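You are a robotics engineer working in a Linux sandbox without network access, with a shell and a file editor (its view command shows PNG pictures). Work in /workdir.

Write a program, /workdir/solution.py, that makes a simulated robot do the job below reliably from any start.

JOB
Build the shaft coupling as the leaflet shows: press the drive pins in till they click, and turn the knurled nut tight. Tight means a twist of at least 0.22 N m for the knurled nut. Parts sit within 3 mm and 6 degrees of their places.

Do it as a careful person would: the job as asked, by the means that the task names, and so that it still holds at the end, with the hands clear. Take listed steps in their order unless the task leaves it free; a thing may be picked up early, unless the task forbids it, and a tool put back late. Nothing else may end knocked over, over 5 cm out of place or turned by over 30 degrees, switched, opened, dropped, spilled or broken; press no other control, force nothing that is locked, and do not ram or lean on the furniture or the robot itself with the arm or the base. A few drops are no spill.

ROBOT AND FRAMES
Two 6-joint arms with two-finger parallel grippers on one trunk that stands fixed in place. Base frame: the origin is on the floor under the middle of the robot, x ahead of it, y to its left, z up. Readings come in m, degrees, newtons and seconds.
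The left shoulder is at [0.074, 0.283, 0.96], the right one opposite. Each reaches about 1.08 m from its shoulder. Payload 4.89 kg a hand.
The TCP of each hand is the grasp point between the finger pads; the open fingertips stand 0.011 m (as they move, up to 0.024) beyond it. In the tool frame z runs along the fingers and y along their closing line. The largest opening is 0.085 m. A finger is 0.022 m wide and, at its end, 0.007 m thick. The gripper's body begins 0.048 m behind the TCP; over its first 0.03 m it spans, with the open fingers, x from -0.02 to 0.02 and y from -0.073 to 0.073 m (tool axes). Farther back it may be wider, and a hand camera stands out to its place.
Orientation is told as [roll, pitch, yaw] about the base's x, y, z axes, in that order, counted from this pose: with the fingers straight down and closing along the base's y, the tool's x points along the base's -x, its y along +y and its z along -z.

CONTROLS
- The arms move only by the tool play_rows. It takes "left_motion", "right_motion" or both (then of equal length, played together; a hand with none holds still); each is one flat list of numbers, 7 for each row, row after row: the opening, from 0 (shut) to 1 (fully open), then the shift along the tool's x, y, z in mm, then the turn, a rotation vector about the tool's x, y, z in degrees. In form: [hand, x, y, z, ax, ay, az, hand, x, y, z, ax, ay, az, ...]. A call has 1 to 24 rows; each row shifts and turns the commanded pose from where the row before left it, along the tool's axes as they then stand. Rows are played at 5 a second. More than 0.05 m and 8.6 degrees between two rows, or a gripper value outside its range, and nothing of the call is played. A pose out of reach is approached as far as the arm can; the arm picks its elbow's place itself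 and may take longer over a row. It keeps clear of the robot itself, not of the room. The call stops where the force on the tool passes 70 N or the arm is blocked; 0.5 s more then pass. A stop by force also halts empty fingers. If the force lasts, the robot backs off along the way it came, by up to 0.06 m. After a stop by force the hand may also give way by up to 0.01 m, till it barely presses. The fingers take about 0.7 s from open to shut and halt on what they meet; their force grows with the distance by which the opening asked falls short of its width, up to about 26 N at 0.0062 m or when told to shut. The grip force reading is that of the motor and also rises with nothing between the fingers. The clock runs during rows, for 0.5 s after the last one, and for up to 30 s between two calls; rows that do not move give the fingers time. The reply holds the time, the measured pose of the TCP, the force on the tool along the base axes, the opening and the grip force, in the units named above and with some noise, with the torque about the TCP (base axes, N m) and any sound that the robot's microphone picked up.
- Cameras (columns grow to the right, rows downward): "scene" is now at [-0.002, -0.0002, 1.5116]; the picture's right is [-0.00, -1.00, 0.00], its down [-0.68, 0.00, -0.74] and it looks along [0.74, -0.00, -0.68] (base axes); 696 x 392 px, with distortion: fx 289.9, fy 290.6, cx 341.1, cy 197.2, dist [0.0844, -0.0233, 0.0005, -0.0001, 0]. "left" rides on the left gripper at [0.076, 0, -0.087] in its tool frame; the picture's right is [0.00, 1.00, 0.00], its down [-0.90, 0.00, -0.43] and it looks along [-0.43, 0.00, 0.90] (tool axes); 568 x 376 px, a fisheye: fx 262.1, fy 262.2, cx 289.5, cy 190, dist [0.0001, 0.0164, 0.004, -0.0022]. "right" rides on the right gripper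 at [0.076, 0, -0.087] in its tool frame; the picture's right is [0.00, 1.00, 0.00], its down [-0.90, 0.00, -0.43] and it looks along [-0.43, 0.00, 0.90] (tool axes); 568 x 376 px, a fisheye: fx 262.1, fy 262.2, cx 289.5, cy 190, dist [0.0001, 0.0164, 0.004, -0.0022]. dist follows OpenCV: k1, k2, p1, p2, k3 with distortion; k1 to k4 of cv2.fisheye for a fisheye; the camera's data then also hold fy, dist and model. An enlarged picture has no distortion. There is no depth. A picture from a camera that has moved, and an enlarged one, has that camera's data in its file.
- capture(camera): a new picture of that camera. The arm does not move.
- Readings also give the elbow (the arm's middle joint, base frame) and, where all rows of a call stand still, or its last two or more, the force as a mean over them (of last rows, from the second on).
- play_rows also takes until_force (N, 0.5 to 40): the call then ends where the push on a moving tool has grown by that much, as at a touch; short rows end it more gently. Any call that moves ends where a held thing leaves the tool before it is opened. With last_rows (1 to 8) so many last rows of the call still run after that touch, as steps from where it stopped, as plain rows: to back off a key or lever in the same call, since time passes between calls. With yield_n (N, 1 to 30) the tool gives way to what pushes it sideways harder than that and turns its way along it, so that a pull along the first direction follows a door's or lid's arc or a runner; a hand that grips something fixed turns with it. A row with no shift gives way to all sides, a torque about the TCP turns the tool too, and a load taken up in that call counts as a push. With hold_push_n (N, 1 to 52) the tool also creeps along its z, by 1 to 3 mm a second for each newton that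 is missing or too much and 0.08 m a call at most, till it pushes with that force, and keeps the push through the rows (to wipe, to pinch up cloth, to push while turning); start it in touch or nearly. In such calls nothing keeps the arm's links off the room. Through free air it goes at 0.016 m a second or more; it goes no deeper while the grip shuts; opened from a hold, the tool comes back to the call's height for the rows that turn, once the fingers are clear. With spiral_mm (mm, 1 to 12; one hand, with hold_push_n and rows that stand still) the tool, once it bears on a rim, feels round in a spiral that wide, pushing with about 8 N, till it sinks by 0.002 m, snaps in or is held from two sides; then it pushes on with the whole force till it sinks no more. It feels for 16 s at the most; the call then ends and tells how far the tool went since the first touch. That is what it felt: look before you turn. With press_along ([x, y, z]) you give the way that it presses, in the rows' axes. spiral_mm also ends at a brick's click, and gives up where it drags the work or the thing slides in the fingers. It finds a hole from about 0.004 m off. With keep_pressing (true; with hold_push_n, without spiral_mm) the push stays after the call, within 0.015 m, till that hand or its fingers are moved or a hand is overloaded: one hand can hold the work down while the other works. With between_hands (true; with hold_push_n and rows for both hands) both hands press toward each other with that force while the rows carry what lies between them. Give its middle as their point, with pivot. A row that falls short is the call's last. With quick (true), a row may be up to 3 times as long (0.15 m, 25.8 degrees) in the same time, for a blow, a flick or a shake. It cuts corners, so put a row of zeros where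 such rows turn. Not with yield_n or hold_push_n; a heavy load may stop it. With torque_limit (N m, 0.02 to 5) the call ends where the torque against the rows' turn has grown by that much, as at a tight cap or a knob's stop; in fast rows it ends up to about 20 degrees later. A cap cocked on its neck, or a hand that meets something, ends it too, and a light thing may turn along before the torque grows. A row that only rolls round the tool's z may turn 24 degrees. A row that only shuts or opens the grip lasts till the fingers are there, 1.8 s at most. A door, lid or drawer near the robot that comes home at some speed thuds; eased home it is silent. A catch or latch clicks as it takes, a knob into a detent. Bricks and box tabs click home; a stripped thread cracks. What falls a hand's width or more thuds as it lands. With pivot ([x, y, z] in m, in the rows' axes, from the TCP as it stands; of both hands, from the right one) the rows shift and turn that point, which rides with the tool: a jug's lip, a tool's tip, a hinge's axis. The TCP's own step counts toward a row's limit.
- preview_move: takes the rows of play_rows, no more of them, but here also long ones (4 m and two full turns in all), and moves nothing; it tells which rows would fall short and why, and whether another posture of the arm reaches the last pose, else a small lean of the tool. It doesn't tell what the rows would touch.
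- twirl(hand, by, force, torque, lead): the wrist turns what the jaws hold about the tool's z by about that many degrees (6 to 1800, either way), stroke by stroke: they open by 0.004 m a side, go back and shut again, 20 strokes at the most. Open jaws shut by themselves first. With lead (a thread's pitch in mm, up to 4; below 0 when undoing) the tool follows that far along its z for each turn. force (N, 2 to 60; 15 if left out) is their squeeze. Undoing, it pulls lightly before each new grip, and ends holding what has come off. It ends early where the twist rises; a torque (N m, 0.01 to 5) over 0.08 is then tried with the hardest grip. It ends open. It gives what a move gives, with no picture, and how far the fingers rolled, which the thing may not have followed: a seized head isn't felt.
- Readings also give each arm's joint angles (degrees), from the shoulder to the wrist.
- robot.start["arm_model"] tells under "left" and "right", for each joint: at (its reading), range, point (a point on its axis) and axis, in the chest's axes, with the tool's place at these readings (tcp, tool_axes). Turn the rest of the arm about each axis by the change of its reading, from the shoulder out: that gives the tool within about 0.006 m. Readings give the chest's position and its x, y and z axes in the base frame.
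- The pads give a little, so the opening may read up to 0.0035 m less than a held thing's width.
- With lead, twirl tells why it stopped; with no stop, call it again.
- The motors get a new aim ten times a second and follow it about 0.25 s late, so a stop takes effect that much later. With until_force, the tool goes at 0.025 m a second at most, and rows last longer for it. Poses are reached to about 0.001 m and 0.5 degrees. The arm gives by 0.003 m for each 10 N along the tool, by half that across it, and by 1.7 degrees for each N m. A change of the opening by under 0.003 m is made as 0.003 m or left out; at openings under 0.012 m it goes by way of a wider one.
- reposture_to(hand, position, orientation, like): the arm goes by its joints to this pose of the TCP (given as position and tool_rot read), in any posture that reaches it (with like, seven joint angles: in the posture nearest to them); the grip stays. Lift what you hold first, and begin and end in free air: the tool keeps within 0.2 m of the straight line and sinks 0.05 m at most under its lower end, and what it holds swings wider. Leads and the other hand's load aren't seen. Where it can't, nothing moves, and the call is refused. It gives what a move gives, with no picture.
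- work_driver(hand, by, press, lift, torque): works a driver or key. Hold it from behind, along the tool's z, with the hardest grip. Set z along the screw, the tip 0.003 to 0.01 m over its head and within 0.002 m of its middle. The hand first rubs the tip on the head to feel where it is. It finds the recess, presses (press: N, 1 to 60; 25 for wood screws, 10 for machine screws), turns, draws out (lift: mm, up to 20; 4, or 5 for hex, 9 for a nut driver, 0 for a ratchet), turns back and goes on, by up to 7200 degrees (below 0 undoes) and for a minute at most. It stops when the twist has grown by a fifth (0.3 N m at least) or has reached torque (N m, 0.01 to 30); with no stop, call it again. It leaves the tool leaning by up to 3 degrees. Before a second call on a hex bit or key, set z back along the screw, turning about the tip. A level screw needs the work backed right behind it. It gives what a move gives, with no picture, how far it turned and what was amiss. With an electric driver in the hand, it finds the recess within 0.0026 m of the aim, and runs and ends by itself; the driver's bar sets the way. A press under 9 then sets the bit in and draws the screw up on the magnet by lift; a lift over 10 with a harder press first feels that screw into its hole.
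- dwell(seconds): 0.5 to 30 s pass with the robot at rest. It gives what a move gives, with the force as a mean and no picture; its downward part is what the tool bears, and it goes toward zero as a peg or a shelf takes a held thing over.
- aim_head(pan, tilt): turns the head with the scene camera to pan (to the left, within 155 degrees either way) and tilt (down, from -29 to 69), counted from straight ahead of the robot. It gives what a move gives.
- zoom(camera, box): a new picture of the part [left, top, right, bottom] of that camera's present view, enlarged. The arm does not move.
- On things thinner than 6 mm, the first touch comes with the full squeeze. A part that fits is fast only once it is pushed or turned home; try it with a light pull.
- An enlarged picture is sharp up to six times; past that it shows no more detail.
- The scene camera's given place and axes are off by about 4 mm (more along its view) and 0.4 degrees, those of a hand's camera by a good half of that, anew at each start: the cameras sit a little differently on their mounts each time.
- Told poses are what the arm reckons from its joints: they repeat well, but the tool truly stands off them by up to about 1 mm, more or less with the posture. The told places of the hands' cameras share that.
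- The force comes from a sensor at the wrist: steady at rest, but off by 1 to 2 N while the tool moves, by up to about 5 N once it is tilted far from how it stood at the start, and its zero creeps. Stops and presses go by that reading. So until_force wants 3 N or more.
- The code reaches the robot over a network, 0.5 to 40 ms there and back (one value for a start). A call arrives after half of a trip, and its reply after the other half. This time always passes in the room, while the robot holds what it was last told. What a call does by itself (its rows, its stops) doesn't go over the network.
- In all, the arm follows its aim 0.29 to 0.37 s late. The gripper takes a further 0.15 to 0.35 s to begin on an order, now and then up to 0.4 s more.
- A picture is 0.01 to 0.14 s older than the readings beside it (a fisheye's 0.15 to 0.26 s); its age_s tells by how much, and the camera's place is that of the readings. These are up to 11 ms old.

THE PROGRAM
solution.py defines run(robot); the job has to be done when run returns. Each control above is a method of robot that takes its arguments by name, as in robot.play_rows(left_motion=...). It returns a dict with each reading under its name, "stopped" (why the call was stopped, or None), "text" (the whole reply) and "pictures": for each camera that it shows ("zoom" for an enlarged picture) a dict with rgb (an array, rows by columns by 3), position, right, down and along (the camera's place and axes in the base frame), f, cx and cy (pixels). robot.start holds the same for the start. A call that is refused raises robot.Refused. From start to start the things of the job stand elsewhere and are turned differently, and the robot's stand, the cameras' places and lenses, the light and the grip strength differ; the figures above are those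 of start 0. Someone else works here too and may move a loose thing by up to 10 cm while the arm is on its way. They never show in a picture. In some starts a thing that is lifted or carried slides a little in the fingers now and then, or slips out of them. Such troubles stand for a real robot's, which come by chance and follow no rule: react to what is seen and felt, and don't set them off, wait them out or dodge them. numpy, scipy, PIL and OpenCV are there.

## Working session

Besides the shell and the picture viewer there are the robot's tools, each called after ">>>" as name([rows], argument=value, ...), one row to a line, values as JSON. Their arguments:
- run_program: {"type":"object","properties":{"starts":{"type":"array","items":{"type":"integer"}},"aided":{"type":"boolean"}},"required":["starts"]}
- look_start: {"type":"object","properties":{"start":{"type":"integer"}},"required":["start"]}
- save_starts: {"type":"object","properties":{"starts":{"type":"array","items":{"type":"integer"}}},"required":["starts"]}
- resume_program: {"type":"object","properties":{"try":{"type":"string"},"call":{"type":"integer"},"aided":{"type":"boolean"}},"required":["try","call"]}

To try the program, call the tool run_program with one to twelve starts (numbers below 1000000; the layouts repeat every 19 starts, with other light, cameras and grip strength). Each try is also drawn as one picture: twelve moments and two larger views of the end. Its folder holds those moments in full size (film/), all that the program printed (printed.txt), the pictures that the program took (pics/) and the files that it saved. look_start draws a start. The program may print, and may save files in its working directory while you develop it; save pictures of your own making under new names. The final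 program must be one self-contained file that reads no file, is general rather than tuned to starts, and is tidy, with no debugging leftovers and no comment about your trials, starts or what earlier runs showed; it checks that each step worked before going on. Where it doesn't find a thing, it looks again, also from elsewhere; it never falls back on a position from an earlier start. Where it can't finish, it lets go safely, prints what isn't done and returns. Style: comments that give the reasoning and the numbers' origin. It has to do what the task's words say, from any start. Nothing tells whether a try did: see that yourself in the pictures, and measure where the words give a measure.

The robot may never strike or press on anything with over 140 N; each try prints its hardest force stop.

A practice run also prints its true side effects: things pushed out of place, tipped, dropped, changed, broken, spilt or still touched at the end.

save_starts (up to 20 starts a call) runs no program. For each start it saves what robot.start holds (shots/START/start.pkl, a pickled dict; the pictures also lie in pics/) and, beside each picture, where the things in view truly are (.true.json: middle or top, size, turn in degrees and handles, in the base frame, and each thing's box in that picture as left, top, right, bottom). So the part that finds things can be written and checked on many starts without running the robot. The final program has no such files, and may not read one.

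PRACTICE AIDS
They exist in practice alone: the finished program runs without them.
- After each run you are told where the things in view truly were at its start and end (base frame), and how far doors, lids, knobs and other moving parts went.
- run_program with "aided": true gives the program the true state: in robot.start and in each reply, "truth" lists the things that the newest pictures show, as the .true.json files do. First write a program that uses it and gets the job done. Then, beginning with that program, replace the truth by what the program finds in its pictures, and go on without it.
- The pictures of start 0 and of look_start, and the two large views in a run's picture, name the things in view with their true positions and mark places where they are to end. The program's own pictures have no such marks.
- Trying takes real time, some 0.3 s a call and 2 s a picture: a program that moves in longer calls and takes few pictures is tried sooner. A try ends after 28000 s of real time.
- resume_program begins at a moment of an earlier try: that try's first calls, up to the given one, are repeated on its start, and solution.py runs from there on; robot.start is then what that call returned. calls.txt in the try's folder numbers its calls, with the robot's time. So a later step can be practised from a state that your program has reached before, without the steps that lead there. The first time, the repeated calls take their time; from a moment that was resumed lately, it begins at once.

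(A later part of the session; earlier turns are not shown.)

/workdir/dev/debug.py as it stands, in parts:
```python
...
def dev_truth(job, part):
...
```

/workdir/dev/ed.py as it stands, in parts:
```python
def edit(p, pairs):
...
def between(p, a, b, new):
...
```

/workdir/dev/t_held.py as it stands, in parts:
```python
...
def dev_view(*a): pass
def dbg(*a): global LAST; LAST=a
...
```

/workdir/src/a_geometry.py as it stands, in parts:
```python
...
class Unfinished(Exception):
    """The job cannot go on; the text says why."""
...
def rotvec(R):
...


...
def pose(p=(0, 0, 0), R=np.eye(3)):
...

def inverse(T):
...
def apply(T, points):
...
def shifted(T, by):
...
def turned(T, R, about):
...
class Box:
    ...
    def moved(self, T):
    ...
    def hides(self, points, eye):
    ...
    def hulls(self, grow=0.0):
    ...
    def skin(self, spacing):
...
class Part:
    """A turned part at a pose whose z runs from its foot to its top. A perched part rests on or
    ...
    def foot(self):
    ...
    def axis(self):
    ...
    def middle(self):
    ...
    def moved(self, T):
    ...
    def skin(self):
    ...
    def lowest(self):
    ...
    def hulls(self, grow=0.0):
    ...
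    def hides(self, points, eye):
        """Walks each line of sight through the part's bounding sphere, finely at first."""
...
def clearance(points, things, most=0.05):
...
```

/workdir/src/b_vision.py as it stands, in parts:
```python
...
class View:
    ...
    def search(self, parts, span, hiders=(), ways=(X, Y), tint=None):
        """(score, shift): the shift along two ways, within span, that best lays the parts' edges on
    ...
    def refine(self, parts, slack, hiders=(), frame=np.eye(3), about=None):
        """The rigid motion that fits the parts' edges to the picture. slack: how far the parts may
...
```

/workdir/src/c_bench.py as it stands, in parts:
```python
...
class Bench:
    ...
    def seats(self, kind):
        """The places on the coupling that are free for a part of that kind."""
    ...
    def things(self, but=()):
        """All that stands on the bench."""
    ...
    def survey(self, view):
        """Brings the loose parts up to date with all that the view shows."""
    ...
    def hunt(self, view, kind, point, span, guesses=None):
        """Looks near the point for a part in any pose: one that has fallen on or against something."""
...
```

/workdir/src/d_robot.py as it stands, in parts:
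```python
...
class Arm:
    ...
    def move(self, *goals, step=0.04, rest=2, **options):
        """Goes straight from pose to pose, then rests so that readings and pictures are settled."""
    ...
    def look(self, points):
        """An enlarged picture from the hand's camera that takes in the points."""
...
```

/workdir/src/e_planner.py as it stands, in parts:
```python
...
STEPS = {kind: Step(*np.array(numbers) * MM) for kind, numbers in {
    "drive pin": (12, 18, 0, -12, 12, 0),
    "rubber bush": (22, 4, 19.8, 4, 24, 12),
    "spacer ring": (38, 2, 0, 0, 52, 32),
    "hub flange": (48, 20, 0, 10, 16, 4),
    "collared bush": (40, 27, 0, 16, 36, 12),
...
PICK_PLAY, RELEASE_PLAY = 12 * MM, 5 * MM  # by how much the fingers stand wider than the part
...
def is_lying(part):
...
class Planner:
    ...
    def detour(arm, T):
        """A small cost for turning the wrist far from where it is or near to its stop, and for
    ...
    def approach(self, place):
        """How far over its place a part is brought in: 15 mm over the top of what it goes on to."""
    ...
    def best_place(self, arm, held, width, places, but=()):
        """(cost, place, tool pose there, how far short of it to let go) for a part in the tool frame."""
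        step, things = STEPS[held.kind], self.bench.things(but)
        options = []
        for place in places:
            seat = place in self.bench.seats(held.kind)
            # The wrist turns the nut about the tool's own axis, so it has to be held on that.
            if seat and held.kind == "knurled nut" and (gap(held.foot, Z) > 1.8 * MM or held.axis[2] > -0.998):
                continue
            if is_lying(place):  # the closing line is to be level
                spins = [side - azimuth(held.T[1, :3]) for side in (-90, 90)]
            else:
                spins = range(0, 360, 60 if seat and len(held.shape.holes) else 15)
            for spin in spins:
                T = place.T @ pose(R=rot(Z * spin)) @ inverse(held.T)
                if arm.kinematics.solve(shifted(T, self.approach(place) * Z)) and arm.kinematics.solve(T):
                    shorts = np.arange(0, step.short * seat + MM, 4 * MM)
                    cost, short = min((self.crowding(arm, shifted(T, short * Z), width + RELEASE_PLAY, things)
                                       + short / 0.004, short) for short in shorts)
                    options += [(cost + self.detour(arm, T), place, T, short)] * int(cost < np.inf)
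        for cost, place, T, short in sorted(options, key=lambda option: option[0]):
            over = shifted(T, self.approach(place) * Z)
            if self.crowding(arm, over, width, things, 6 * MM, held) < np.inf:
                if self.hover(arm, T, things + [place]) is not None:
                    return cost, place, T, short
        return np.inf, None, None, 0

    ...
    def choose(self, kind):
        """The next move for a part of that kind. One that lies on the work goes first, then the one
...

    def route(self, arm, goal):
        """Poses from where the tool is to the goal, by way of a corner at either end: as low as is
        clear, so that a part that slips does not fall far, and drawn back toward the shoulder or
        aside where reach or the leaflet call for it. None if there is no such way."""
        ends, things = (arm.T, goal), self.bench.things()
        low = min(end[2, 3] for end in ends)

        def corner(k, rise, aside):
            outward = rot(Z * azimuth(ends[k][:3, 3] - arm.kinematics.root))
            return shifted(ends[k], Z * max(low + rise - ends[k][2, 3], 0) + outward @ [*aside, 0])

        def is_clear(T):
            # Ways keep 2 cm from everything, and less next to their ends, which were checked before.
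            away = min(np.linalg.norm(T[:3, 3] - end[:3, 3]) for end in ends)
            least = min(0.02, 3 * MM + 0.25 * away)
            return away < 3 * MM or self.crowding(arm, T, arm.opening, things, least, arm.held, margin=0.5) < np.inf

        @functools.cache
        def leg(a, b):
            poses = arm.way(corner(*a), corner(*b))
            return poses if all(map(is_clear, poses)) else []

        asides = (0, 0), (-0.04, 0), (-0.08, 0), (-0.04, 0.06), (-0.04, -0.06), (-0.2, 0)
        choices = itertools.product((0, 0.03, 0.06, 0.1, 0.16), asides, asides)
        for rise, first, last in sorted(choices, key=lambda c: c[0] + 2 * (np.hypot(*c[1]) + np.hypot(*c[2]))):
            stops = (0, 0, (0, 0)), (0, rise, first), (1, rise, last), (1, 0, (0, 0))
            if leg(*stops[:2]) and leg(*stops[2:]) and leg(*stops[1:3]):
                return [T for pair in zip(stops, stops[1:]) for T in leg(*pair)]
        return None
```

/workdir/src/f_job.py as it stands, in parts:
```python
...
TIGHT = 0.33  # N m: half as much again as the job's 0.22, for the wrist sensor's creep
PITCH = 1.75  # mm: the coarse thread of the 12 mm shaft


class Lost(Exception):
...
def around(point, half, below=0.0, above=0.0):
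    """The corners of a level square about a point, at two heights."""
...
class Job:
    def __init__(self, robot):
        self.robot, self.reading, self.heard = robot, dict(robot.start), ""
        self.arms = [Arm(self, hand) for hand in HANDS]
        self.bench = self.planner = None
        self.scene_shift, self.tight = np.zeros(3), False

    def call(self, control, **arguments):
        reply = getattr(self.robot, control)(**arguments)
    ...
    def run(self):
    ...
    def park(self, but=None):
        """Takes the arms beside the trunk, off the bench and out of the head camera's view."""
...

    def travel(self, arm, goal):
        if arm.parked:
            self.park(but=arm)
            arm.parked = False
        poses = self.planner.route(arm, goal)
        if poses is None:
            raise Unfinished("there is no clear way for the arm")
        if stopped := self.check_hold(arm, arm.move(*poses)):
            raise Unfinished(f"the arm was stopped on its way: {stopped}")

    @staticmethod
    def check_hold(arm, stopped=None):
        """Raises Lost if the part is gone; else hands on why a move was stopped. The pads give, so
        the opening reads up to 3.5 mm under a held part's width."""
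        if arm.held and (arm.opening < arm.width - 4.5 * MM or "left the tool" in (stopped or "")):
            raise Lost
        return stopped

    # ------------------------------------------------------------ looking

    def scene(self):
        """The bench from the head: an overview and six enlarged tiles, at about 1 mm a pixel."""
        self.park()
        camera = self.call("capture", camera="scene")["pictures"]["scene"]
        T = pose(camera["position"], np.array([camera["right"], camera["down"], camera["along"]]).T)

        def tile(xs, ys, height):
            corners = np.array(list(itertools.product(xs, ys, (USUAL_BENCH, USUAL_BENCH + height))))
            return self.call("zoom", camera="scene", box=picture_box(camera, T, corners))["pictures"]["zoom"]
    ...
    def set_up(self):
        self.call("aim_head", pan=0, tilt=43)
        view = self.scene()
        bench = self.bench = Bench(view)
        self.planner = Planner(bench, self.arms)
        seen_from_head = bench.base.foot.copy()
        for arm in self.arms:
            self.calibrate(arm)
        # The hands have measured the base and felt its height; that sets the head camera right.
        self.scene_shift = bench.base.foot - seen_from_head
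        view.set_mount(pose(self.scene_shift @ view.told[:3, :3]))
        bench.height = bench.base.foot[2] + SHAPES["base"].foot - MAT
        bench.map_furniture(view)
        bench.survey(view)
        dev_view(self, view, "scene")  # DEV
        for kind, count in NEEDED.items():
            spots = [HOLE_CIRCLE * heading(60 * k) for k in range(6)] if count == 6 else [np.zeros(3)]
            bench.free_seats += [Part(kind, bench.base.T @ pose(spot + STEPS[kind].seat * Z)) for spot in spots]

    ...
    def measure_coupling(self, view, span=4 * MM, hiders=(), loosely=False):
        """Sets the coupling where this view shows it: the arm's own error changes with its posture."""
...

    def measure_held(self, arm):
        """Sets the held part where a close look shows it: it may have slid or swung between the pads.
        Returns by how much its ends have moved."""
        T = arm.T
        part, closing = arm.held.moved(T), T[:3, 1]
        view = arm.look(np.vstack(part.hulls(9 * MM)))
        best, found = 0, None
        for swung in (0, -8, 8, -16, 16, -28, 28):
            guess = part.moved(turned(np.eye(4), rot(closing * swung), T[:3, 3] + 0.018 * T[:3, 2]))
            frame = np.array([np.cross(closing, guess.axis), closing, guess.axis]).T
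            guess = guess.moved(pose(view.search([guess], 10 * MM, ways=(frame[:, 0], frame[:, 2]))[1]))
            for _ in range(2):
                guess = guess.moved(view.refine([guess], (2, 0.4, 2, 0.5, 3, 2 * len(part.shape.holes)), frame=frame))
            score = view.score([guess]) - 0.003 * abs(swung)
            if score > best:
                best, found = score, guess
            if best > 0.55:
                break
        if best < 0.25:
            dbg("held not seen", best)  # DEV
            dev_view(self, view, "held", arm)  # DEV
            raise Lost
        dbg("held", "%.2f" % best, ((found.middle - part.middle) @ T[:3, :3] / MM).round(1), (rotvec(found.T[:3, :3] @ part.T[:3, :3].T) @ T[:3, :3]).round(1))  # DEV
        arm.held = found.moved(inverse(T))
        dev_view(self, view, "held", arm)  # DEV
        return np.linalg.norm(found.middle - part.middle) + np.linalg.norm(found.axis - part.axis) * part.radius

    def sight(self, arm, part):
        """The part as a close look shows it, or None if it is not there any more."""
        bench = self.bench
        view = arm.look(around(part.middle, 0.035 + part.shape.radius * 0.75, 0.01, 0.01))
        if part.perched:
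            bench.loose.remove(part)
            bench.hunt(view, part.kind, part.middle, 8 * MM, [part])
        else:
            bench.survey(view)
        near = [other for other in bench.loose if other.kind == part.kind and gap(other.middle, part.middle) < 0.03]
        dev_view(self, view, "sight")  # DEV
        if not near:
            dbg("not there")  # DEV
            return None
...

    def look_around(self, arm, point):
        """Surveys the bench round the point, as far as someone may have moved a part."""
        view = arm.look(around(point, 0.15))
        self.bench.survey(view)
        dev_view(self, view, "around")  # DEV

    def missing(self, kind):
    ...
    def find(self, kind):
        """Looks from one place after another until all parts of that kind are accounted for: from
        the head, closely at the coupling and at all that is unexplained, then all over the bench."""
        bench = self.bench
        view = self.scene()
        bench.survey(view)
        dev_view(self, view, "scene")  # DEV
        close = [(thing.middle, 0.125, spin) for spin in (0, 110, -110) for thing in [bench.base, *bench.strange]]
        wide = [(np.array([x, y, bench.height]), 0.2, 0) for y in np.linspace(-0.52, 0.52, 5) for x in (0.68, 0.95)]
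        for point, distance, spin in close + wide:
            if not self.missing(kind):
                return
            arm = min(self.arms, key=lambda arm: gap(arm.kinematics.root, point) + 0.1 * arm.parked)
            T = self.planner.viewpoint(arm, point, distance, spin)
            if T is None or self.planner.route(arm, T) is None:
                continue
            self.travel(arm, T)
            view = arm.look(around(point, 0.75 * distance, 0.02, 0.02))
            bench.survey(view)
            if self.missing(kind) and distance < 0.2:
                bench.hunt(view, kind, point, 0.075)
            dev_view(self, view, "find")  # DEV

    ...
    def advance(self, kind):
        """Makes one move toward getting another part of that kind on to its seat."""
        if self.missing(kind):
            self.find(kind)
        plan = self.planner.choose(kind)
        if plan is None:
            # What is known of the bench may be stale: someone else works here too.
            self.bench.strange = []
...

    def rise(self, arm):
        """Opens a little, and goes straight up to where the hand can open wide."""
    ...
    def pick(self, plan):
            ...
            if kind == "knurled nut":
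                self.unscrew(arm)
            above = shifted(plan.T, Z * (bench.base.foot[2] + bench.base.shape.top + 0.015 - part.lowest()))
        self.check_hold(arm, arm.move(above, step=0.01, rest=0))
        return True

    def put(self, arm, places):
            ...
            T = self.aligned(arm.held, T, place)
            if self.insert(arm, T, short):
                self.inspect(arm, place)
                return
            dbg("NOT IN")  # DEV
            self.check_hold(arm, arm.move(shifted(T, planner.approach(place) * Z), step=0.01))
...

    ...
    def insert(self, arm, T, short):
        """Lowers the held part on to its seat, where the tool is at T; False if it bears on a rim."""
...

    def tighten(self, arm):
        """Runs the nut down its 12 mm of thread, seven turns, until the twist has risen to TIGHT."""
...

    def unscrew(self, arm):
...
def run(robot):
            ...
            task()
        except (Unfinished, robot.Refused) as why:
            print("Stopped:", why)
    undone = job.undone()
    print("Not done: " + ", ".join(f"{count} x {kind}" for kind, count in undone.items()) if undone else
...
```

```bash
cd /workdir && cat dev/debug.py dev/state.py dev/summary.py dev/t_held.py dev/t_plan.py dev/resume.py resume.sh dev/ed.py; ls; ls runs 2>/dev/null | tail -30
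```

```text
import os, time, pickle
np.set_printoptions(suppress=True, linewidth=200)
_dev = {'n': 0, 'calls': 0, 'clock': 0}
def dbg(*a):
    with open('log.txt', 'a') as f: print('[%d %.0fs]' % (_dev['calls'], _dev['clock']), *a, file=f)
def dev_call(job, control, args, reply):
    if not _dev['calls']: pickle.dump(job.robot.start, open('start.pkl', 'wb'))
    if 'spiral_mm' in args or control == 'twirl': open('texts.txt', 'a').write('[%d] %s\n\n' % (_dev['calls'] + 1, reply['text']))
    _dev['calls'] += 1; _dev['clock'] = reply.get('clock', _dev['clock'])
    h = [l for l in reply['text'].splitlines() if l.startswith('heard')]
    if [l for l in h if l != 'heard: snap' or 'hold_push_n' not in args] or (reply.get('stopped') and 'as much as was asked' not in reply['stopped'] and 'it sank' not in reply['stopped'] and control != 'twirl') or 'short' in reply['text']:
        dbg('   *', control, (reply.get('stopped') or '')[:110], h, [l[-60:] for l in reply['text'].splitlines() if 'short' in l])
    if control == 'zoom': _dev['pic'] = reply['pictures']['zoom']
def dev_truth(job, part):
    ts = [t for t in job.reading.get('truth') or [] if t['name'] == part.kind]
    if not ts: return ''
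    t = min(ts, key=lambda t: gap(t['centre'], part.middle)); return 'err', ((part.middle - t['centre']) / MM).round(1)
def dev_view(job, v, name, arm=None):
    b = job.bench; im = np.uint8(np.clip(v.rgb[..., ::-1], 0, 255)).copy()
    held = [arm.held.moved(arm.T)] if arm and arm.held else []
    for p in b.coupling() + b.loose + held:
        if not v.shows(p.skin()).any(): continue
        pts = v.outline([p], [t for t in b.things(but=[p, b.mat]) + held if t is not p and gap(t.middle, p.middle) < .15])[0]
        for u in v.project(pts): cv2.circle(im, tuple(int(k) for k in u.round()), 0, (255, 0, 255) if p in held else (0, 255, 255), -1)
    for t in [b.mat, b.rack, b.leaflet] + b.strange:
        cv2.polylines(im, [np.int32(hull(np.clip(v.project(t.hulls()[0]), -1e4, 1e4)))], True, (0, 0, 255) if t in b.strange else (255, 255, 0))
    cv2.putText(im, '%d %s' % (_dev['calls'], name), (5, 18), 0, .6, (255, 255, 255), 2)
    cv2.imwrite('v%04d_%s.jpg' % (_dev['calls'], name), im)
    if name in ('scene', 'around', 'find'): dbg(name, [sum(p.kind == k for p in b.loose) for k in NEEDED], [(p.kind, p.middle.round(3), p.axis.round(2)) for p in b.loose if p.perched or abs(p.axis[2]) < .9], 'strange', [s.middle.round(2) for s in b.strange])
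    state = dict(base=b.base.T, fitted=[(p.kind, p.T) for p in b.fitted], loose=[(p.kind, p.T) for p in b.loose], seats=[(p.kind, p.T) for p in b.free_seats], height=b.height, mat_colour=b.mat_colour, perched=[p.perched for p in b.loose], truth=job.reading.get('truth'),
                 boxes={k: (getattr(b, k).T, getattr(b, k).half) for k in ('mat', 'rack', 'leaflet', 'top')}, mounts=[a.mount for a in job.arms], shift=job.scene_shift,
                 reading={k: x for k, x in job.reading.items() if k not in ('pictures', 'truth')}, held=[(p.kind, p.T) for p in held], T=v.T, told=v.told, f=v.f, centre=v.centre,
                 hiders=[(h.T, h.half) for h in v.hiders if isinstance(h, Box)], png=cv2.imencode('.png', np.uint8(np.clip(v.rgb, 0, 255)))[1], parked=[a.parked for a in job.arms])
    pickle.dump(state, open('s%04d_%s.pkl' % (_dev['calls'], name), 'wb'))
exec(open('/workdir/dev/load.py').read()); exec(open('/workdir/dev/debug.py').read())
class R: pass
def restore(path, f=1e9):
    S=pickle.load(open(path,'rb'))
    r=R(); r.start=dict(pickle.load(open('/workdir/shots/0/start.pkl','rb'))); r.start.update(S['reading'])
    job=Job(r); b=job.bench=Bench.__new__(Bench)
    b.height=S['height']; b.base=Part('base',S['base']); b.strange=[]; b.mat_colour=S.get('mat_colour',np.array([.15,.13,-.8]))
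    b.fitted=[Part(*p) for p in S['fitted']]; b.loose=[Part(*p) for p in S['loose']]; b.free_seats=[Part(*p) for p in S['seats']]
    for k,(T,h) in S['boxes'].items(): setattr(b,k,Box(T,h))
    for a,m,p in zip(job.arms,S['mounts'],S['parked']): a.mount=m; a.parked=p
    job.scene_shift=S['shift']; job.planner=Planner(b,job.arms)
    T=S['told']
    v=View(shrunk(dict(rgb=cv2.imdecode(S['png'],1),f=S['f'],cx=S['centre'][0],cy=S['centre'][1],position=T[:3,3],right=T[:3,0],down=T[:3,1],along=T[:3,2]),f),inverse(T)@S['T'],[Box(*h) for h in S['hiders']])
    job.S=S
    for p,k in zip(b.loose,S.get('perched',[])): p.perched=k
    job.held=[Part(*p) for p in S['held']]
    return job,v
def setT(job,arm,T,opening=None):
    job.reading[arm.hand+'_position']=T[:3,3]; job.reading[arm.hand+'_tool_rot']=Rotation.from_matrix(T[:3,:3]@FINGERS_DOWN.T).as_euler('xyz',degrees=True)
    job.reading[arm.hand+'_joint angles']=arm.kinematics.solve(T,0)[0]
    if opening is not None: job.reading[arm.hand+'_gripper_width']=opening
import sys,glob,re,os
# usage: summary.py RUNNUMBER [full]: anomalies of each try
for d in sorted(glob.glob('/workdir/runs/%03d_*'%int(sys.argv[1])),key=lambda d:int(d.split('start')[-1])):
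    L=open(d+'/log.txt').read().splitlines() if os.path.exists(d+'/log.txt') else []
    n=int(d.split('start')[-1]); print('#####',os.path.basename(d),'layout',n%19,L[-1].split(']')[0] if L else '',open(d+'/printed.txt').read().strip()[-300:].replace('\n',' | '))
    last=''
    for l in L:
        w=l.split('] ',1)[1]; odd=False
        if w.startswith('=='): last=l; odd='SPOT' in w or abs(int(re.search(r'tilt (-?\d+)',w)[1]))>30
        elif w.startswith('coupling'): odd=float(w.split()[1])<.45
        elif w.startswith('held ') and 'not' not in w:
            v=[abs(float(x)) for x in re.findall(r'-?\d+\.\d*',w)]; odd=v[0]<.45 or max(v[1:])>2
        elif w.startswith('sight'): odd=float(w.split()[1])<.42
        elif w.startswith('inspect'):
            v=[abs(float(x)) for x in re.findall(r'-?\d+\.\d*',w)]; odd=v[0]<.45 or max(v[1:])>1.3
        elif w.startswith('pressed'): odd='snap' not in w or 'True' in w
        elif w.startswith('twirl'): odd='None' not in w and 'torque asked' not in w
        elif w.startswith(('lowered','gripped','calibrated','touch')): odd=False
        elif w.startswith('scene'): odd='[6, 6, 1, 1, 1, 1, 1] [] strange []' not in w
        else: odd=True
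        if odd:
            if last and last!=l: print('  ',last[:60])
            last=''; print('    ',re.sub(r'array|  +',' ',l)[:200])
exec(open('dev/state.py').read())
def dev_view(*a): pass
def dbg(*a): global LAST; LAST=a
import collections
files=sorted(glob.glob('runs/%s*/s*_held.pkl'%sys.argv[1])); res=collections.defaultdict(list)
for f in files:
  for px in [float(a) for a in sys.argv[2:]]:
    job,v=restore(f,0.125/(px*MM)); 
    if not job.held: continue
    arm=[a for a in job.arms if not a.parked][0]; arm.look=lambda p: v; arm.width=arm.opening
    ref=job.held[0].moved(inverse(arm.T)); rng=np.random.default_rng(1); out=[]
    for k in range(4):
        d=(Z*rng.uniform(0,7)*(k>1)+rng.normal(0,.8,3))*MM@arm.T[:3,:3]
        g=ref.moved(turned(np.eye(4),rot(Y*rng.normal(0,1)),ref.middle)).moved(pose(d)); arm.held=g.moved(pose([0,-g.middle[1],0]))
        try: job.measure_held(arm); out.append((float(LAST[1]) if LAST[0]=='held' else 0,arm.held.foot,arm.held.axis))
        except Lost: out.append((0,ref.foot+1,ref.axis))
    b=max(out,key=lambda o:o[0]); dev=[np.linalg.norm(o[1]-b[1])/MM for o in out]
    res[ref.kind,px].append((b[0],min(o[0] for o in out),max(dev)))
    if max(dev)>1.5 or b[0]<.45: print(f[5:],px,ref.kind,[o[0] for o in out],np.round(dev,1))
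for k,r in sorted(res.items()):
    r=np.array(r); print(k,len(r),'best med %.2f min %.2f; worst %.2f; spread med %.2f max %.2f'%(np.median(r[:,0]),r[:,0].min(),r[:,1].min(),np.median(r[:,2]),r[:,2].max()))
exec(open('dev/load.py').read()); exec(open('dev/debug.py').read())
import json
class R: pass
def setup(n):
    D=pickle.load(open(f'runs/009_start{n}/survey.pkl','rb'))
    r=R(); r.start=D['start']; job=Job(r); v=View(stitch(D['tiles'][0],D['tiles'][1:],1300)); b=job.bench=Bench(v); b.survey(v)
    job.planner=Planner(b,job.arms)
    for a in job.arms: a.parked=True
    for kind, count in NEEDED.items():
        spots = [HOLE_CIRCLE * heading(60 * k) for k in range(6)] if count == 6 else [np.zeros(3)]
        b.free_seats += [Part(kind, b.base.T @ pose(spot + STEPS[kind].seat * Z)) for spot in spots]
    return job
def simulate(job):
    b,P=job.bench,job.planner; out=[]; worst=0
    def setT(arm,T):
        job.reading[arm.hand+'_position']=T[:3,3]; job.reading[arm.hand+'_tool_rot']=Rotation.from_matrix(T[:3,:3]@FINGERS_DOWN.T).as_euler('xyz',degrees=True)
        job.reading[arm.hand+'_joint angles']=arm.kinematics.solve(T)[0]
    def go(arm,T):
        if P.route(arm,T) is None: out.append('NOROUTE')
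        setT(arm,T)
    parks=[pose([0.42, 0.56 * a.kinematics.side, 1.0], FINGERS_DOWN) for a in job.arms]
    for a,T in zip(job.arms,parks): setT(a,T)
    for kind in NEEDED:
        k=0
        while b.seats(kind):
            t0=time.time(); p=P.choose(kind); worst=max(worst,time.time()-t0); k+=1
            if p is None or k>12: out.append('FAIL '+kind); return out,worst
            arm=p.arm
            for a,T in zip(job.arms,parks):
                if a is not arm and not a.parked: go(a,T); a.parked=True
            arm.parked=False; job.reading[arm.hand+'_gripper_width']=.085
            go(arm,P.hover(arm,p.T,b.things(but=[p.part]))); b.loose.remove(p.part); arm.held=p.part.moved(inverse(p.T)); job.reading[arm.hand+'_gripper_width']=STEPS[kind].width
            c,place,T,short=P.best_place(arm,arm.held,p.width,p.places)
            go(arm,shifted(T,P.approach(place)*Z)); arm.held=None; setT(arm,P.hover(arm,T,b.things()+[place])); job.reading[arm.hand+'_gripper_width']=.085
            seat=place in b.free_seats
            if seat: b.free_seats.remove(place); b.fitted.append(place)
            else: b.loose.append(place)
            out.append('%s%s%d%s%s(%.1f)'%(kind.split()[-1][:3] if kind!='collared bush' else 'col',arm.hand[0].upper(),p.tilt,'' if seat else '>SPOT','+%d'%(short*1e3) if short else '',p.cost))
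    return out,worst
if __name__=='__main__':
  for n in [int(a) for a in sys.argv[1:]] or (1,3,5,6,10,12,13,15,17,18):
    out,w=simulate(setup(n)); print(n,'%.0fs'%w,' '.join(out),flush=True)


def run(robot):
    import glob
    folder, call = RESUME
    S = pickle.load(open(glob.glob('/workdir/runs/%s/s%04d_*.pkl' % (folder, call))[0], 'rb'))
    first = pickle.load(open('/workdir/runs/%s/start.pkl' % folder, 'rb'))
    now = dict(robot.start); robot.start = first
    pickle.dump(first, open('start.pkl', 'wb'))
    job = Job(robot); job.reading.update(now); _dev['calls'] = call
    b = job.bench = Bench.__new__(Bench)
    b.height = S['height']; b.base = Part('base', S['base']); b.strange = []; b.mat_colour = S.get('mat_colour', np.array([.15, .13, -.8]))
    b.fitted = [Part(*p) for p in S['fitted']]; b.loose = [Part(*p) for p in S['loose']]; b.free_seats = [Part(*p) for p in S['seats']]
    b.free_seats = [s for s in b.free_seats if not any(p.kind == s.kind and gap(p.foot, s.foot) < .01 for p in b.fitted)]
    for k, (T, h) in S['boxes'].items(): setattr(b, k, Box(T, h))
    for a, m, p in zip(job.arms, S['mounts'], S['parked']): a.mount = m; a.parked = p; a.asked = FULL_OPENING
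    job.scene_shift = S['shift']; job.planner = Planner(b, job.arms)
    job.set_up = lambda: None
    job.run()
#!/bin/bash
# usage: resume.sh FOLDER CALL  (CALL = number of an sNNNN dump with empty hands)
cd /workdir; ./build.sh dev/debug.py dev/resume.py; echo "RESUME = ('$1', $2)" >> solution.py
def edit(p, pairs):
    s=open(p).read()
    for a,b in pairs:
        assert s.count(a)==1,(p,a,s.count(a))
        s=s.replace(a,b)
    open(p,'w').write(s)
def between(p, a, b, new):
    s=open(p).read(); i=s.index(a); j=s.index(b,i) if b else len(s)
    open(p,'w').write(s[:i]+new+s[j:])
__pycache__
build.sh
dev
fit0.py
geo.py
lib0.py
mont.py
pics
resume.sh
runs
shots
solution.py
src
start0
tmp
002_start0
003_start0
004_start0
005_start0
006_start0
008_start0
009_start1
009_start10
009_start12
009_start13
009_start15
009_start17
009_start18
009_start3
009_start5
009_start6
010_start0
011_start0
012_start0
013_start0
014_start0
015_start1
015_start12
015_start18
015_start3
016_start18
017_start18
```

```bash
cd /workdir && cat mont.py; ls runs/015_start3 | grep held | grep jpg | tr '\n' ' '; python3 mont.py tmp/m.png 3 runs/015_start3/v0266_held.jpg runs/015_start3/v0067_held.jpg runs/015_start18/v0052_held.jpg; grep -n -E "^\[(26[0-9]|25[0-9]) " runs/015_start3/log.txt
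```

```text
import sys, cv2, numpy as np
def mont(files,out,cols=2,scale=1.0):
    ims=[cv2.imread(f) if isinstance(f,str) else f for f in files]
    if scale!=1: ims=[cv2.resize(i,None,fx=scale,fy=scale,interpolation=cv2.INTER_AREA if scale<1 else cv2.INTER_CUBIC) for i in ims]
    h=max(i.shape[0] for i in ims); w=max(i.shape[1] for i in ims)
    rows=(len(ims)+cols-1)//cols
    M=np.zeros((rows*h,cols*w,3),np.uint8)
    for k,i in enumerate(ims):
        M[(k//cols)*h:(k//cols)*h+i.shape[0],(k%cols)*w:(k%cols)*w+i.shape[1]]=i
    cv2.imwrite(out,M)
if __name__=='__main__':
    mont(sys.argv[4:],sys.argv[1],int(sys.argv[2]),float(sys.argv[3]))
v0052_held.jpg v0067_held.jpg v0246_held.jpg v0266_held.jpg v0295_held.jpg v0297_held.jpg v0314_held.jpg v0316_held.jpg v0318_held.jpg v0339_held.jpg 83:[250 464s] pressed 22 False -6.3 [-5.5 -2.9 21.6] heard: snap
84:[254 470s] coupling 0.58 [ 0.06  0.26 -0.18] [ 0.   0.  -0.2]
85:[254 470s] inspect 0.63 [ 0.2 -0.2 -0.2]
86:[254 470s] == drive pin left tilt 10 cost 2.2 [0.954 0.196 0.76 ] 
87:[259 485s] sight 0.59 [0.956 0.195 0.76 ] [ 1.1 -1.5 -0.2] [0. 0. 1.] ('err', array([-0.5,  0.7, -0.5]))
88:[263 492s] gripped 0.0119 23.2 [-0.1  0.4  0. ] [0.5 0.3 0.3]
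89:[266 498s] held not seen 0.24755422530635707
90:[266 498s] LOST at [ 0.818 -0.071  0.82 ]Traceback (most recent call last):
  File "/workdir/mont.py", line 12, in <module>
    mont(sys.argv[4:],sys.argv[1],int(sys.argv[2]),float(sys.argv[3]))
                                                   ~~~~~^^^^^^^^^^^^^
ValueError: could not convert string to float: 'runs/015_start3/v0266_held.jpg'
```

```bash
cd /workdir && python3 mont.py tmp/m.png 3 0.8 runs/015_start3/v0266_held.jpg runs/015_start3/v0067_held.jpg runs/015_start18/v0052_held.jpg runs/015_start3/v0246_held.jpg runs/015_start3/v0295_held.jpg runs/015_start3/v0339_held.jpg
```

```text
(no output)
```

View /workdir/tmp/m.png

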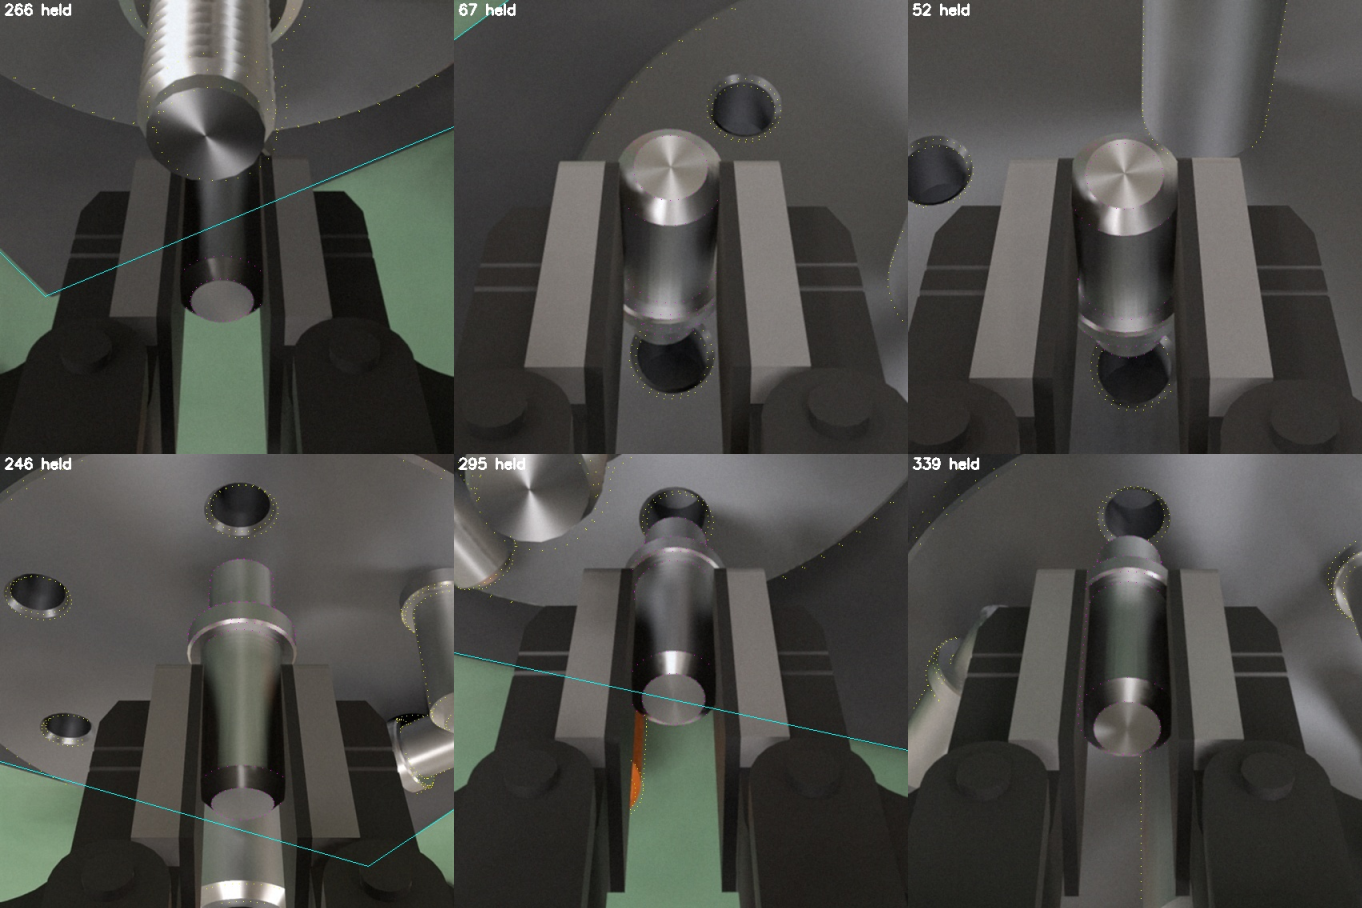

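```bash
cd /workdir && for d in runs/015_*; do echo "## $d"; grep -B3 "LOST" $d/log.txt | cut -c1-170 | grep -v "^--" | head -24; done; grep -h "twirl" runs/015_*/log.txt | head -20; grep -h -A3 -i "rolled" runs/015_start12/texts.txt | cut -c1-300 | head -30
```

```text
## runs/015_start1
[248 453s] held 0.64 [-0.6  0.1 -0. ] [-0.1 -0.2  0. ]
[249 453s] coupling 0.80 [0.11 0.27 0.17] [ 0.    0.   -0.02]
[251 457s]    * play_rows stopped in row 8 (left hand): the held thing left the tool; the commanded pose is now the measured one [] []
[251 457s] LOST at [ 0.819 -0.022  0.805]
[387 967s] untwirl -720.0 None
[388 968s]    * play_rows  [] ['nd (1 is at the shoulder); short by 0.002 m and 7.0 degrees)']
[389 971s]    * play_rows stopped in row 7 (right hand): the held thing left the tool; the commanded pose is now the measured one [] []
[389 971s] LOST at [0.781 0.001 0.883]
## runs/015_start12
[163 294s] held 0.66 [ 0.3 -0.  -0.5] [ 0.   0.1 -0. ]
[164 294s] coupling 0.60 [0.57 0.14 0.29] [ 0.    0.   -0.03]
[166 298s]    * play_rows stopped in row 6 (left hand): the held thing left the tool; the commanded pose is now the measured one [] []
[166 298s] LOST at [0.792 0.122 0.809]
[404 1001s] untwirl -720.0 None
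[405 1003s]    * play_rows  [] ['nd (1 is at the shoulder); short by 0.001 m and 3.0 degrees)']
[406 1005s]    * play_rows stopped in row 8 (left hand): the held thing left the tool; the commanded pose is now the measured one [] []
[406 1005s] LOST at [0.831 0.101 0.884]
## runs/015_start18
## runs/015_start3
[79 165s] sight 0.60 [ 0.642 -0.2    0.747] [ 2.1  0.4 -0.1] [-0.18 -0.98 -0.09] ('err', array([0.1, 0.4, 0.2]))
[83 173s] gripped 0.0116 22.8 [ 0.4 -0.2  0.1] [-0.8  2.1  1.1]
[85 179s]    * play_rows stopped in row 22 (right hand): the held thing left the tool; the commanded pose is now the measured one ['heard: thud'] []
[85 179s] LOST at [0.769 0.014 0.869]
[259 485s] sight 0.59 [0.956 0.195 0.76 ] [ 1.1 -1.5 -0.2] [0. 0. 1.] ('err', array([-0.5,  0.7, -0.5]))
[263 492s] gripped 0.0119 23.2 [-0.1  0.4  0. ] [0.5 0.3 0.3]
[266 498s] held not seen 0.24755422530635707
[266 498s] LOST at [ 0.818 -0.071  0.82 ]
[373 742s] twirl 1150.0 None
[374 809s] twirl 900.0 None
[386 900s] untwirl -1000.0 None
[387 967s] untwirl -720.0 None
[392 781s] twirl 1000.0 None
[393 848s] twirl 900.0 None
[403 935s] untwirl -990.0 None
[404 1001s] untwirl -720.0 None
fingers rolled: 1000.0
strokes: 7

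[393] clock: 847.6
--
fingers rolled: 900.0
strokes: 6

[403] clock: 934.8
--
fingers rolled: -990.0
strokes: 6

[404] clock: 1001.2
--
fingers rolled: -720.0
strokes: 5
```

```bash
cd /workdir && cat > tmp/e1.py <<'EOF'
exec(open('dev/ed.py').read())
p='src/f_job.py'
between(p,'    def travel(self, arm, goal):','    # ------------------------------------------------------------ looking','''    def travel(self, arm, goal):
        if arm.parked:
            self.park(but=arm)
            arm.parked = False
        for _ in range(3):
            poses = self.planner.route(arm, goal)
            if poses is None:
                raise Unfinished("there is no clear way for the arm")
            stopped = self.check_hold(arm, arm.move(*poses))
            if not stopped:
                return
            if SLIP not in stopped:
                break
        raise Unfinished(f"the arm was stopped on its way: {stopped}")

    def check_hold(self, arm, stopped=None):
        """Raises Lost if the part is gone; else hands on why a move was stopped. The pads give, so
        the opening reads up to 3.5 mm under a held part's width. The soft bush is held so lightly
        that neither the opening nor the robot's word is sure; a look decides."""
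        if arm.held and arm.opening < arm.width - 4.5 * MM:
            raise Lost
        if arm.held and SLIP in (stopped or ""):
            if not STEPS[arm.held.kind].squeeze:
                raise Lost
            self.measure_held(arm)
        return stopped

''')
between(p,'    def measure_held(self, arm):','    def look_around(self, arm, point):','''    def measure_held(self, arm):
        """Sets the held part where a close look shows it, and returns by how much its ends have moved.
        Most likely it is where it was or has slid straight down, so that is tried first."""
        T, hiders = arm.T, self.bench.coupling()
        part, closing = arm.held.moved(T), T[:3, 1]
        view = arm.look(np.vstack(part.hulls(9 * MM)))
        best, found = 0.25, None
        likely = [(0, sunk, 2) for sunk in (0, 3, 6, 9)]
        for swung, sunk, span in likely + [(swung, 3, 10) for swung in (0, -8, 8, -16, 16, -28, 28)]:
            if best > 0.5 and span > 2:
                break
            guess = part.moved(shifted(turned(np.eye(4), rot(closing * swung), T[:3, 3] + 0.018 * T[:3, 2]), -sunk * MM * Z))
            frame = np.array([np.cross(closing, guess.axis), closing, guess.axis]).T
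            guess = guess.moved(pose(view.search([guess], span * MM, hiders, ways=(frame[:, 0], frame[:, 2]))[1]))
            for _ in range(2):
                slack = (2, 0.4, 2, 0.5, 3, 2 * len(part.shape.holes))
                guess = guess.moved(view.refine([guess], slack, hiders, frame=frame))
            score = view.score([guess], hiders) - 0.003 * abs(swung) - 0.008 * gap(guess.middle, part.middle) / MM
            if score > best:
                best, found = score, guess
        if found is None:
            dbg("held not seen", best)  # DEV
            dev_view(self, view, "held", arm)  # DEV
            if STEPS[part.kind].squeeze:
                raise Lost
            return 0.0  # the opening shows that a hard part is still there
        dbg("held", "%.2f" % best, ((found.middle - part.middle) @ T[:3, :3] / MM).round(1), (rotvec(found.T[:3, :3] @ part.T[:3, :3].T) @ T[:3, :3]).round(1))  # DEV
        arm.held = found.moved(inverse(T))
        dev_view(self, view, "held", arm)  # DEV
        return np.linalg.norm(found.middle - part.middle) + np.linalg.norm(found.axis - part.axis) * part.radius

    def sight(self, arm, part):
        """The part as a close look shows it, or None if it is not there."""
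        bench = self.bench
        view = arm.look(around(part.middle, 0.035 + part.shape.radius * 0.75, 0.01, 0.01))
        if part.perched:
            bench.loose.remove(part)
            bench.hunt(view, part.kind, part.middle, 8 * MM, [part])
        else:
            bench.survey(view)
        near = [other for other in bench.loose if other.kind == part.kind and gap(other.middle, part.middle) < 0.03]
        dev_view(self, view, "sight")  # DEV
        if near:
            found = min(near, key=lambda other: gap(other.middle, part.middle))
            others, turn = bench.things(but=[found, bench.mat]), 3 * (is_lying(found) or len(found.shape.holes) > 0)
            found.T = view.refine([found], (1, 1, 0.5, 0, 0, turn), others) @ found.T
            dbg("sight", "%.2f" % view.score([found], others), found.middle.round(3), ((found.middle - part.middle) / MM).round(1), found.axis.round(2), dev_truth(self, found))  # DEV
            if view.score([found], others) > 0.22:
                return found
            bench.loose.remove(found)
        dbg("not there")  # DEV
        self.not_there.append(part)
        return None

''')
edit(p,[('''PITCH = 1.75  # mm: the coarse thread of the 12 mm shaft
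''','''PITCH = 1.75  # mm: the coarse thread of the 12 mm shaft
SLIP = "left the tool"  # the robot's words when a held thing slips
'''),
('''        self.scene_shift, self.tight = np.zeros(3), False
''','''        self.scene_shift, self.tight = np.zeros(3), False
        self.not_there = []  # parts that a close look did not bear out
'''),
('''        bench.survey(view)
        dev_view(self, view, "scene")  # DEV
        close =''','''        known = list(bench.loose)
        bench.survey(view)
        # From the head, a shadow or a corner can pass for a part; it is not followed up twice.
        bench.loose = [part for part in bench.loose if not any(
            part.kind == other.kind and gap(part.middle, other.middle) < 0.015 for other in self.not_there)]
        dev_view(self, view, "scene")  # DEV
        close ='''),
('''        known = list(bench.loose)
''',''),
('''            if self.missing(kind) and distance < 0.2:
''','''            if gap(point, bench.base.foot) < 0.01 and self.measure_coupling(view):
                for seat in bench.seats(kind):
                    self.check_seat(view, seat, 0.45)
            if self.missing(kind) and distance < 0.2:
'''),
('''        plan = self.planner.choose(kind)
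        if plan is None:
            # What''','''        if not self.bench.seats(kind):
            return
        plan = self.planner.choose(kind)
        if plan is None:
            # What'''),
('''            above = shifted(plan.T, Z * (bench.base.foot[2] + bench.base.shape.top + 0.015 - part.lowest()))
''','''            above = shifted(arm.T, Z * (bench.base.foot[2] + bench.base.shape.top + 0.015 - arm.held.moved(arm.T).lowest()))
'''),
('''            if self.insert(arm, T, short):
                self.inspect(arm, place)
                return
''','''            try:
                on = self.insert(arm, T, short)
            except Lost:  # right over its seat, it may well have dropped on to it
                on = True
            if on:
                self.inspect(arm, place)
                return
'''),
])
between(p,'    def tighten(self, arm):','def run(robot):','''    def twirl(self, arm, way, **options):
        """Turns the nut until the robot has a reason to stop, and returns that. A call lasts a minute,
        some three turns; the thread takes seven."""
        for _ in range(5):
            stopped = self.call("twirl", hand=arm.hand, by=way * 1080, lead=way * PITCH, **options)["stopped"]
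            dbg("twirl", self.reading["fingers rolled"], stopped)  # DEV
            if stopped:
                return stopped
        return ""

    def tighten(self, arm):
        for _ in range(2):
            if not self.tight:
                self.tight = "torque asked" in self.twirl(arm, 1, force=20, torque=TIGHT)
        arm.width = arm.opening - RELEASE_PLAY  # the call ends with the jaws open

    def inspect(self, arm, seat):
        """Lets go of a part on its seat, and looks how it sits."""
        self.rise(arm)
        view = arm.look(np.vstack([seat.skin(), around(self.bench.base.foot, 0.05, 0, 0.02), around(seat.foot, 0.02)]))
        self.measure_coupling(view, hiders=[seat])
        self.check_seat(view, seat, 0.3)
        dev_view(self, view, "inspect")  # DEV

    def check_seat(self, view, seat, least):
        """A part that is seen home, with at least that score, counts as fitted. One that hangs, or a
        nut that is not tight, is to be taken off again."""
        bench, entry = self.bench, STEPS[seat.kind].entry
        coupling = bench.coupling()
        part = seat.moved(pose(Z * entry / 2))
        part = part.moved(pose(view.search([part], entry / 2 + 2 * MM, coupling, ways=(Z, 0.02 * X))[1]))
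        part = part.moved(view.refine([part], (0.3, 0.3, 2, 0, 0, len(part.shape.holes)), coupling))
        score, off = view.score([part], coupling), part.foot - seat.foot
        dbg("inspect", "%.2f" % score, (off / MM).round(1))  # DEV
        # The job allows 3 mm; the camera is good to about 1 mm.
        if score > least and abs(off[2]) < 2 * MM and (self.tight or seat.kind != "knurled nut"):
            bench.fitted.append(part)
            bench.free_seats.remove(seat)
        elif score > least + 0.1 and clearance(part.skin(), bench.loose) > 0:
            dbg("HANGS")  # DEV
            bench.loose.append(Part(part.kind, part.T, perched=True))


''')
edit(p,[('''                self.unscrew(arm)
''','''                self.tight = False
                self.twirl(arm, -1, force=26)
'''),
('''        except (Unfinished, robot.Refused) as why:
            print("Stopped:", why)
''','''        except Exception as why:  # whatever went wrong, the hands are still to be taken clear
            print("Stopped:", repr(why))
            dbg(__import__("traceback").format_exc())  # DEV
''')])
p='src/e_planner.py'
edit(p,[('''                    options += [(cost + self.detour(arm, T), place, T, short)] * int(cost < np.inf)
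''','''                    if cost < np.inf:  # the shaft should not stand between the camera and the part
                        eye = apply(T, HAND_CAMERA[:3, 3]) + self.approach(place) * Z
                        hidden = self.bench.base.hides(place.skin()[::3] + self.approach(place) * Z, eye).mean()
                        options.append((cost + self.detour(arm, T) + 6 * hidden, place, T, short))
'''),
('''        def is_clear(T):
            # Ways keep 2 cm from everything, and less next to their ends, which were checked before.
            away = min(np.linalg.norm(T[:3, 3] - end[:3, 3]) for end in ends)
            least = min(0.02, 3 * MM + 0.25 * away)
''','''        def is_clear(T):
            # Next to its ends, which were checked before, a way may have less room.
            away = min(np.linalg.norm(T[:3, 3] - end[:3, 3]) for end in ends)
            least = min(room, 0.15 * room + 0.25 * away)
'''),
('''    def route(self, arm, goal):''','''    def route(self, arm, goal, room=0.02):'''),
('''                return [T for pair in zip(stops, stops[1:]) for T in leg(*pair)]
        return None
''','''                return [T for pair in zip(stops, stops[1:]) for T in leg(*pair)]
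        return self.route(arm, goal, 6 * MM) if room > 6 * MM else None
''')])
EOF
python3 tmp/e1.py && ./build.sh dev/debug.py && cat dev/load.py && (time python3 dev/t_held.py 015 0.2 > tmp/held.txt 2>&1 &  python3 dev/t_plan.py 3 10 12 15 18 > tmp/plan.txt 2>&1; wait); cat tmp/held.txt tmp/plan.txt
```

```text
import glob,pickle,sys
sys.path.insert(0,'/workdir')
exec(''.join(open(f).read() for f in sorted(glob.glob('/workdir/src/[a-z]_*.py'))))
from mont import mont
015_start3/s0266_held.pkl 0.2 drive pin [0.77, 0.77, 0.75, 0.77] [0.  2.2 4.2 1. ]
015_start3/s0314_held.pkl 0.2 drive pin [0.7, 0.71, 0.69, 0.67] [0.3 0.  1.6 3. ]
015_start3/s0339_held.pkl 0.2 drive pin [0.55, 0.54, 0.53, 0.54] [0.  3.  5.3 5.5]
('collared bush', 0.2) 2 best med 0.82 min 0.79; worst 0.78; spread med 0.05 max 0.05
('drive pin', 0.2) 26 best med 0.60 min 0.53; worst 0.48; spread med 0.36 max 5.50
('hub flange', 0.2) 2 best med 0.61 min 0.60; worst 0.60; spread med 0.24 max 0.26
('knurled nut', 0.2) 3 best med 0.65 min 0.63; worst 0.62; spread med 0.13 max 0.20
('rubber bush', 0.2) 14 best med 0.81 min 0.71; worst 0.71; spread med 0.15 max 1.15
('spacer ring', 0.2) 2 best med 0.89 min 0.88; worst 0.88; spread med 0.12 max 0.23
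('thick washer', 0.2) 2 best med 0.79 min 0.76; worst 0.75; spread med 0.05 max 0.09
3 4s pinR125>SPOT(13.7) pinL-60(7.7) pinR-50(6.2) pinR20(2.1) pinL10(2.0) pinL0(0.8) pinL10(2.0) busR20(3.0) busR0(0.7) busL0(2.1) busL0(1.2) busL0(1.4) busR-10(3.4) rinR0+12(6.7) flaR0+4(1.5) colR0+4(1.9) wasR0(1.3) nutR0(0.7)
10 3s pinL-50(6.4) pinR20(2.9) pinR10(1.6) pinL0(0.9) pinL0(0.5) pinR0(1.2) busL20(2.9) busL0(0.8) busL0(0.8) busL0(0.9) busL0(1.6) busR0(1.8) rinR0+12(6.6) flaR0+4(1.4) colR0+4(1.9) wasR0(1.3) nutR0(0.7)
12 3s pinL-50(6.3) pinL20(2.6) pinL10(1.2) pinL0(0.3) pinL0(0.4) pinL0(0.8) busL10(1.8) busL20(2.5) busL0(0.7) busL10(1.9) busL0(1.2) busL0(1.5) rinL0+12(6.6) flaR20(2.6) colR10+4(3.3) wasR10(2.7) nutR30>SPOT(4.4) nutL0(1.3)
15 3s pinR30(4.9) pinL0(0.9) pinL0(0.4) pinL0(1.2) pinL0(1.3) pinL10(2.2) busL-40(6.0) busL30(4.4) busL20(2.5) busL0(1.8) busR0(1.4) busR0(1.9) rinR0+12(6.7) flaR0+4(1.5) colR20+4(3.9) wasR0(1.5) nutR0(1.0)
18 2s pinL-60(7.3) pinL30(3.2) pinL10(1.8) pinL10(2.6) pinR10(1.8) pinR0(1.2) busL20(3.0) busL0(0.8) busL0(1.3) busR10(2.7) busR0(1.2) busR10(2.2) rinR0+12(6.6) flaR0+4(1.4) colR0+4(1.9) wasR0(1.3) nutR20>SPOT(2.7) nutR0(0.7)
real	0m45.634s
user	0m44.667s
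sys	0m0.102s
```

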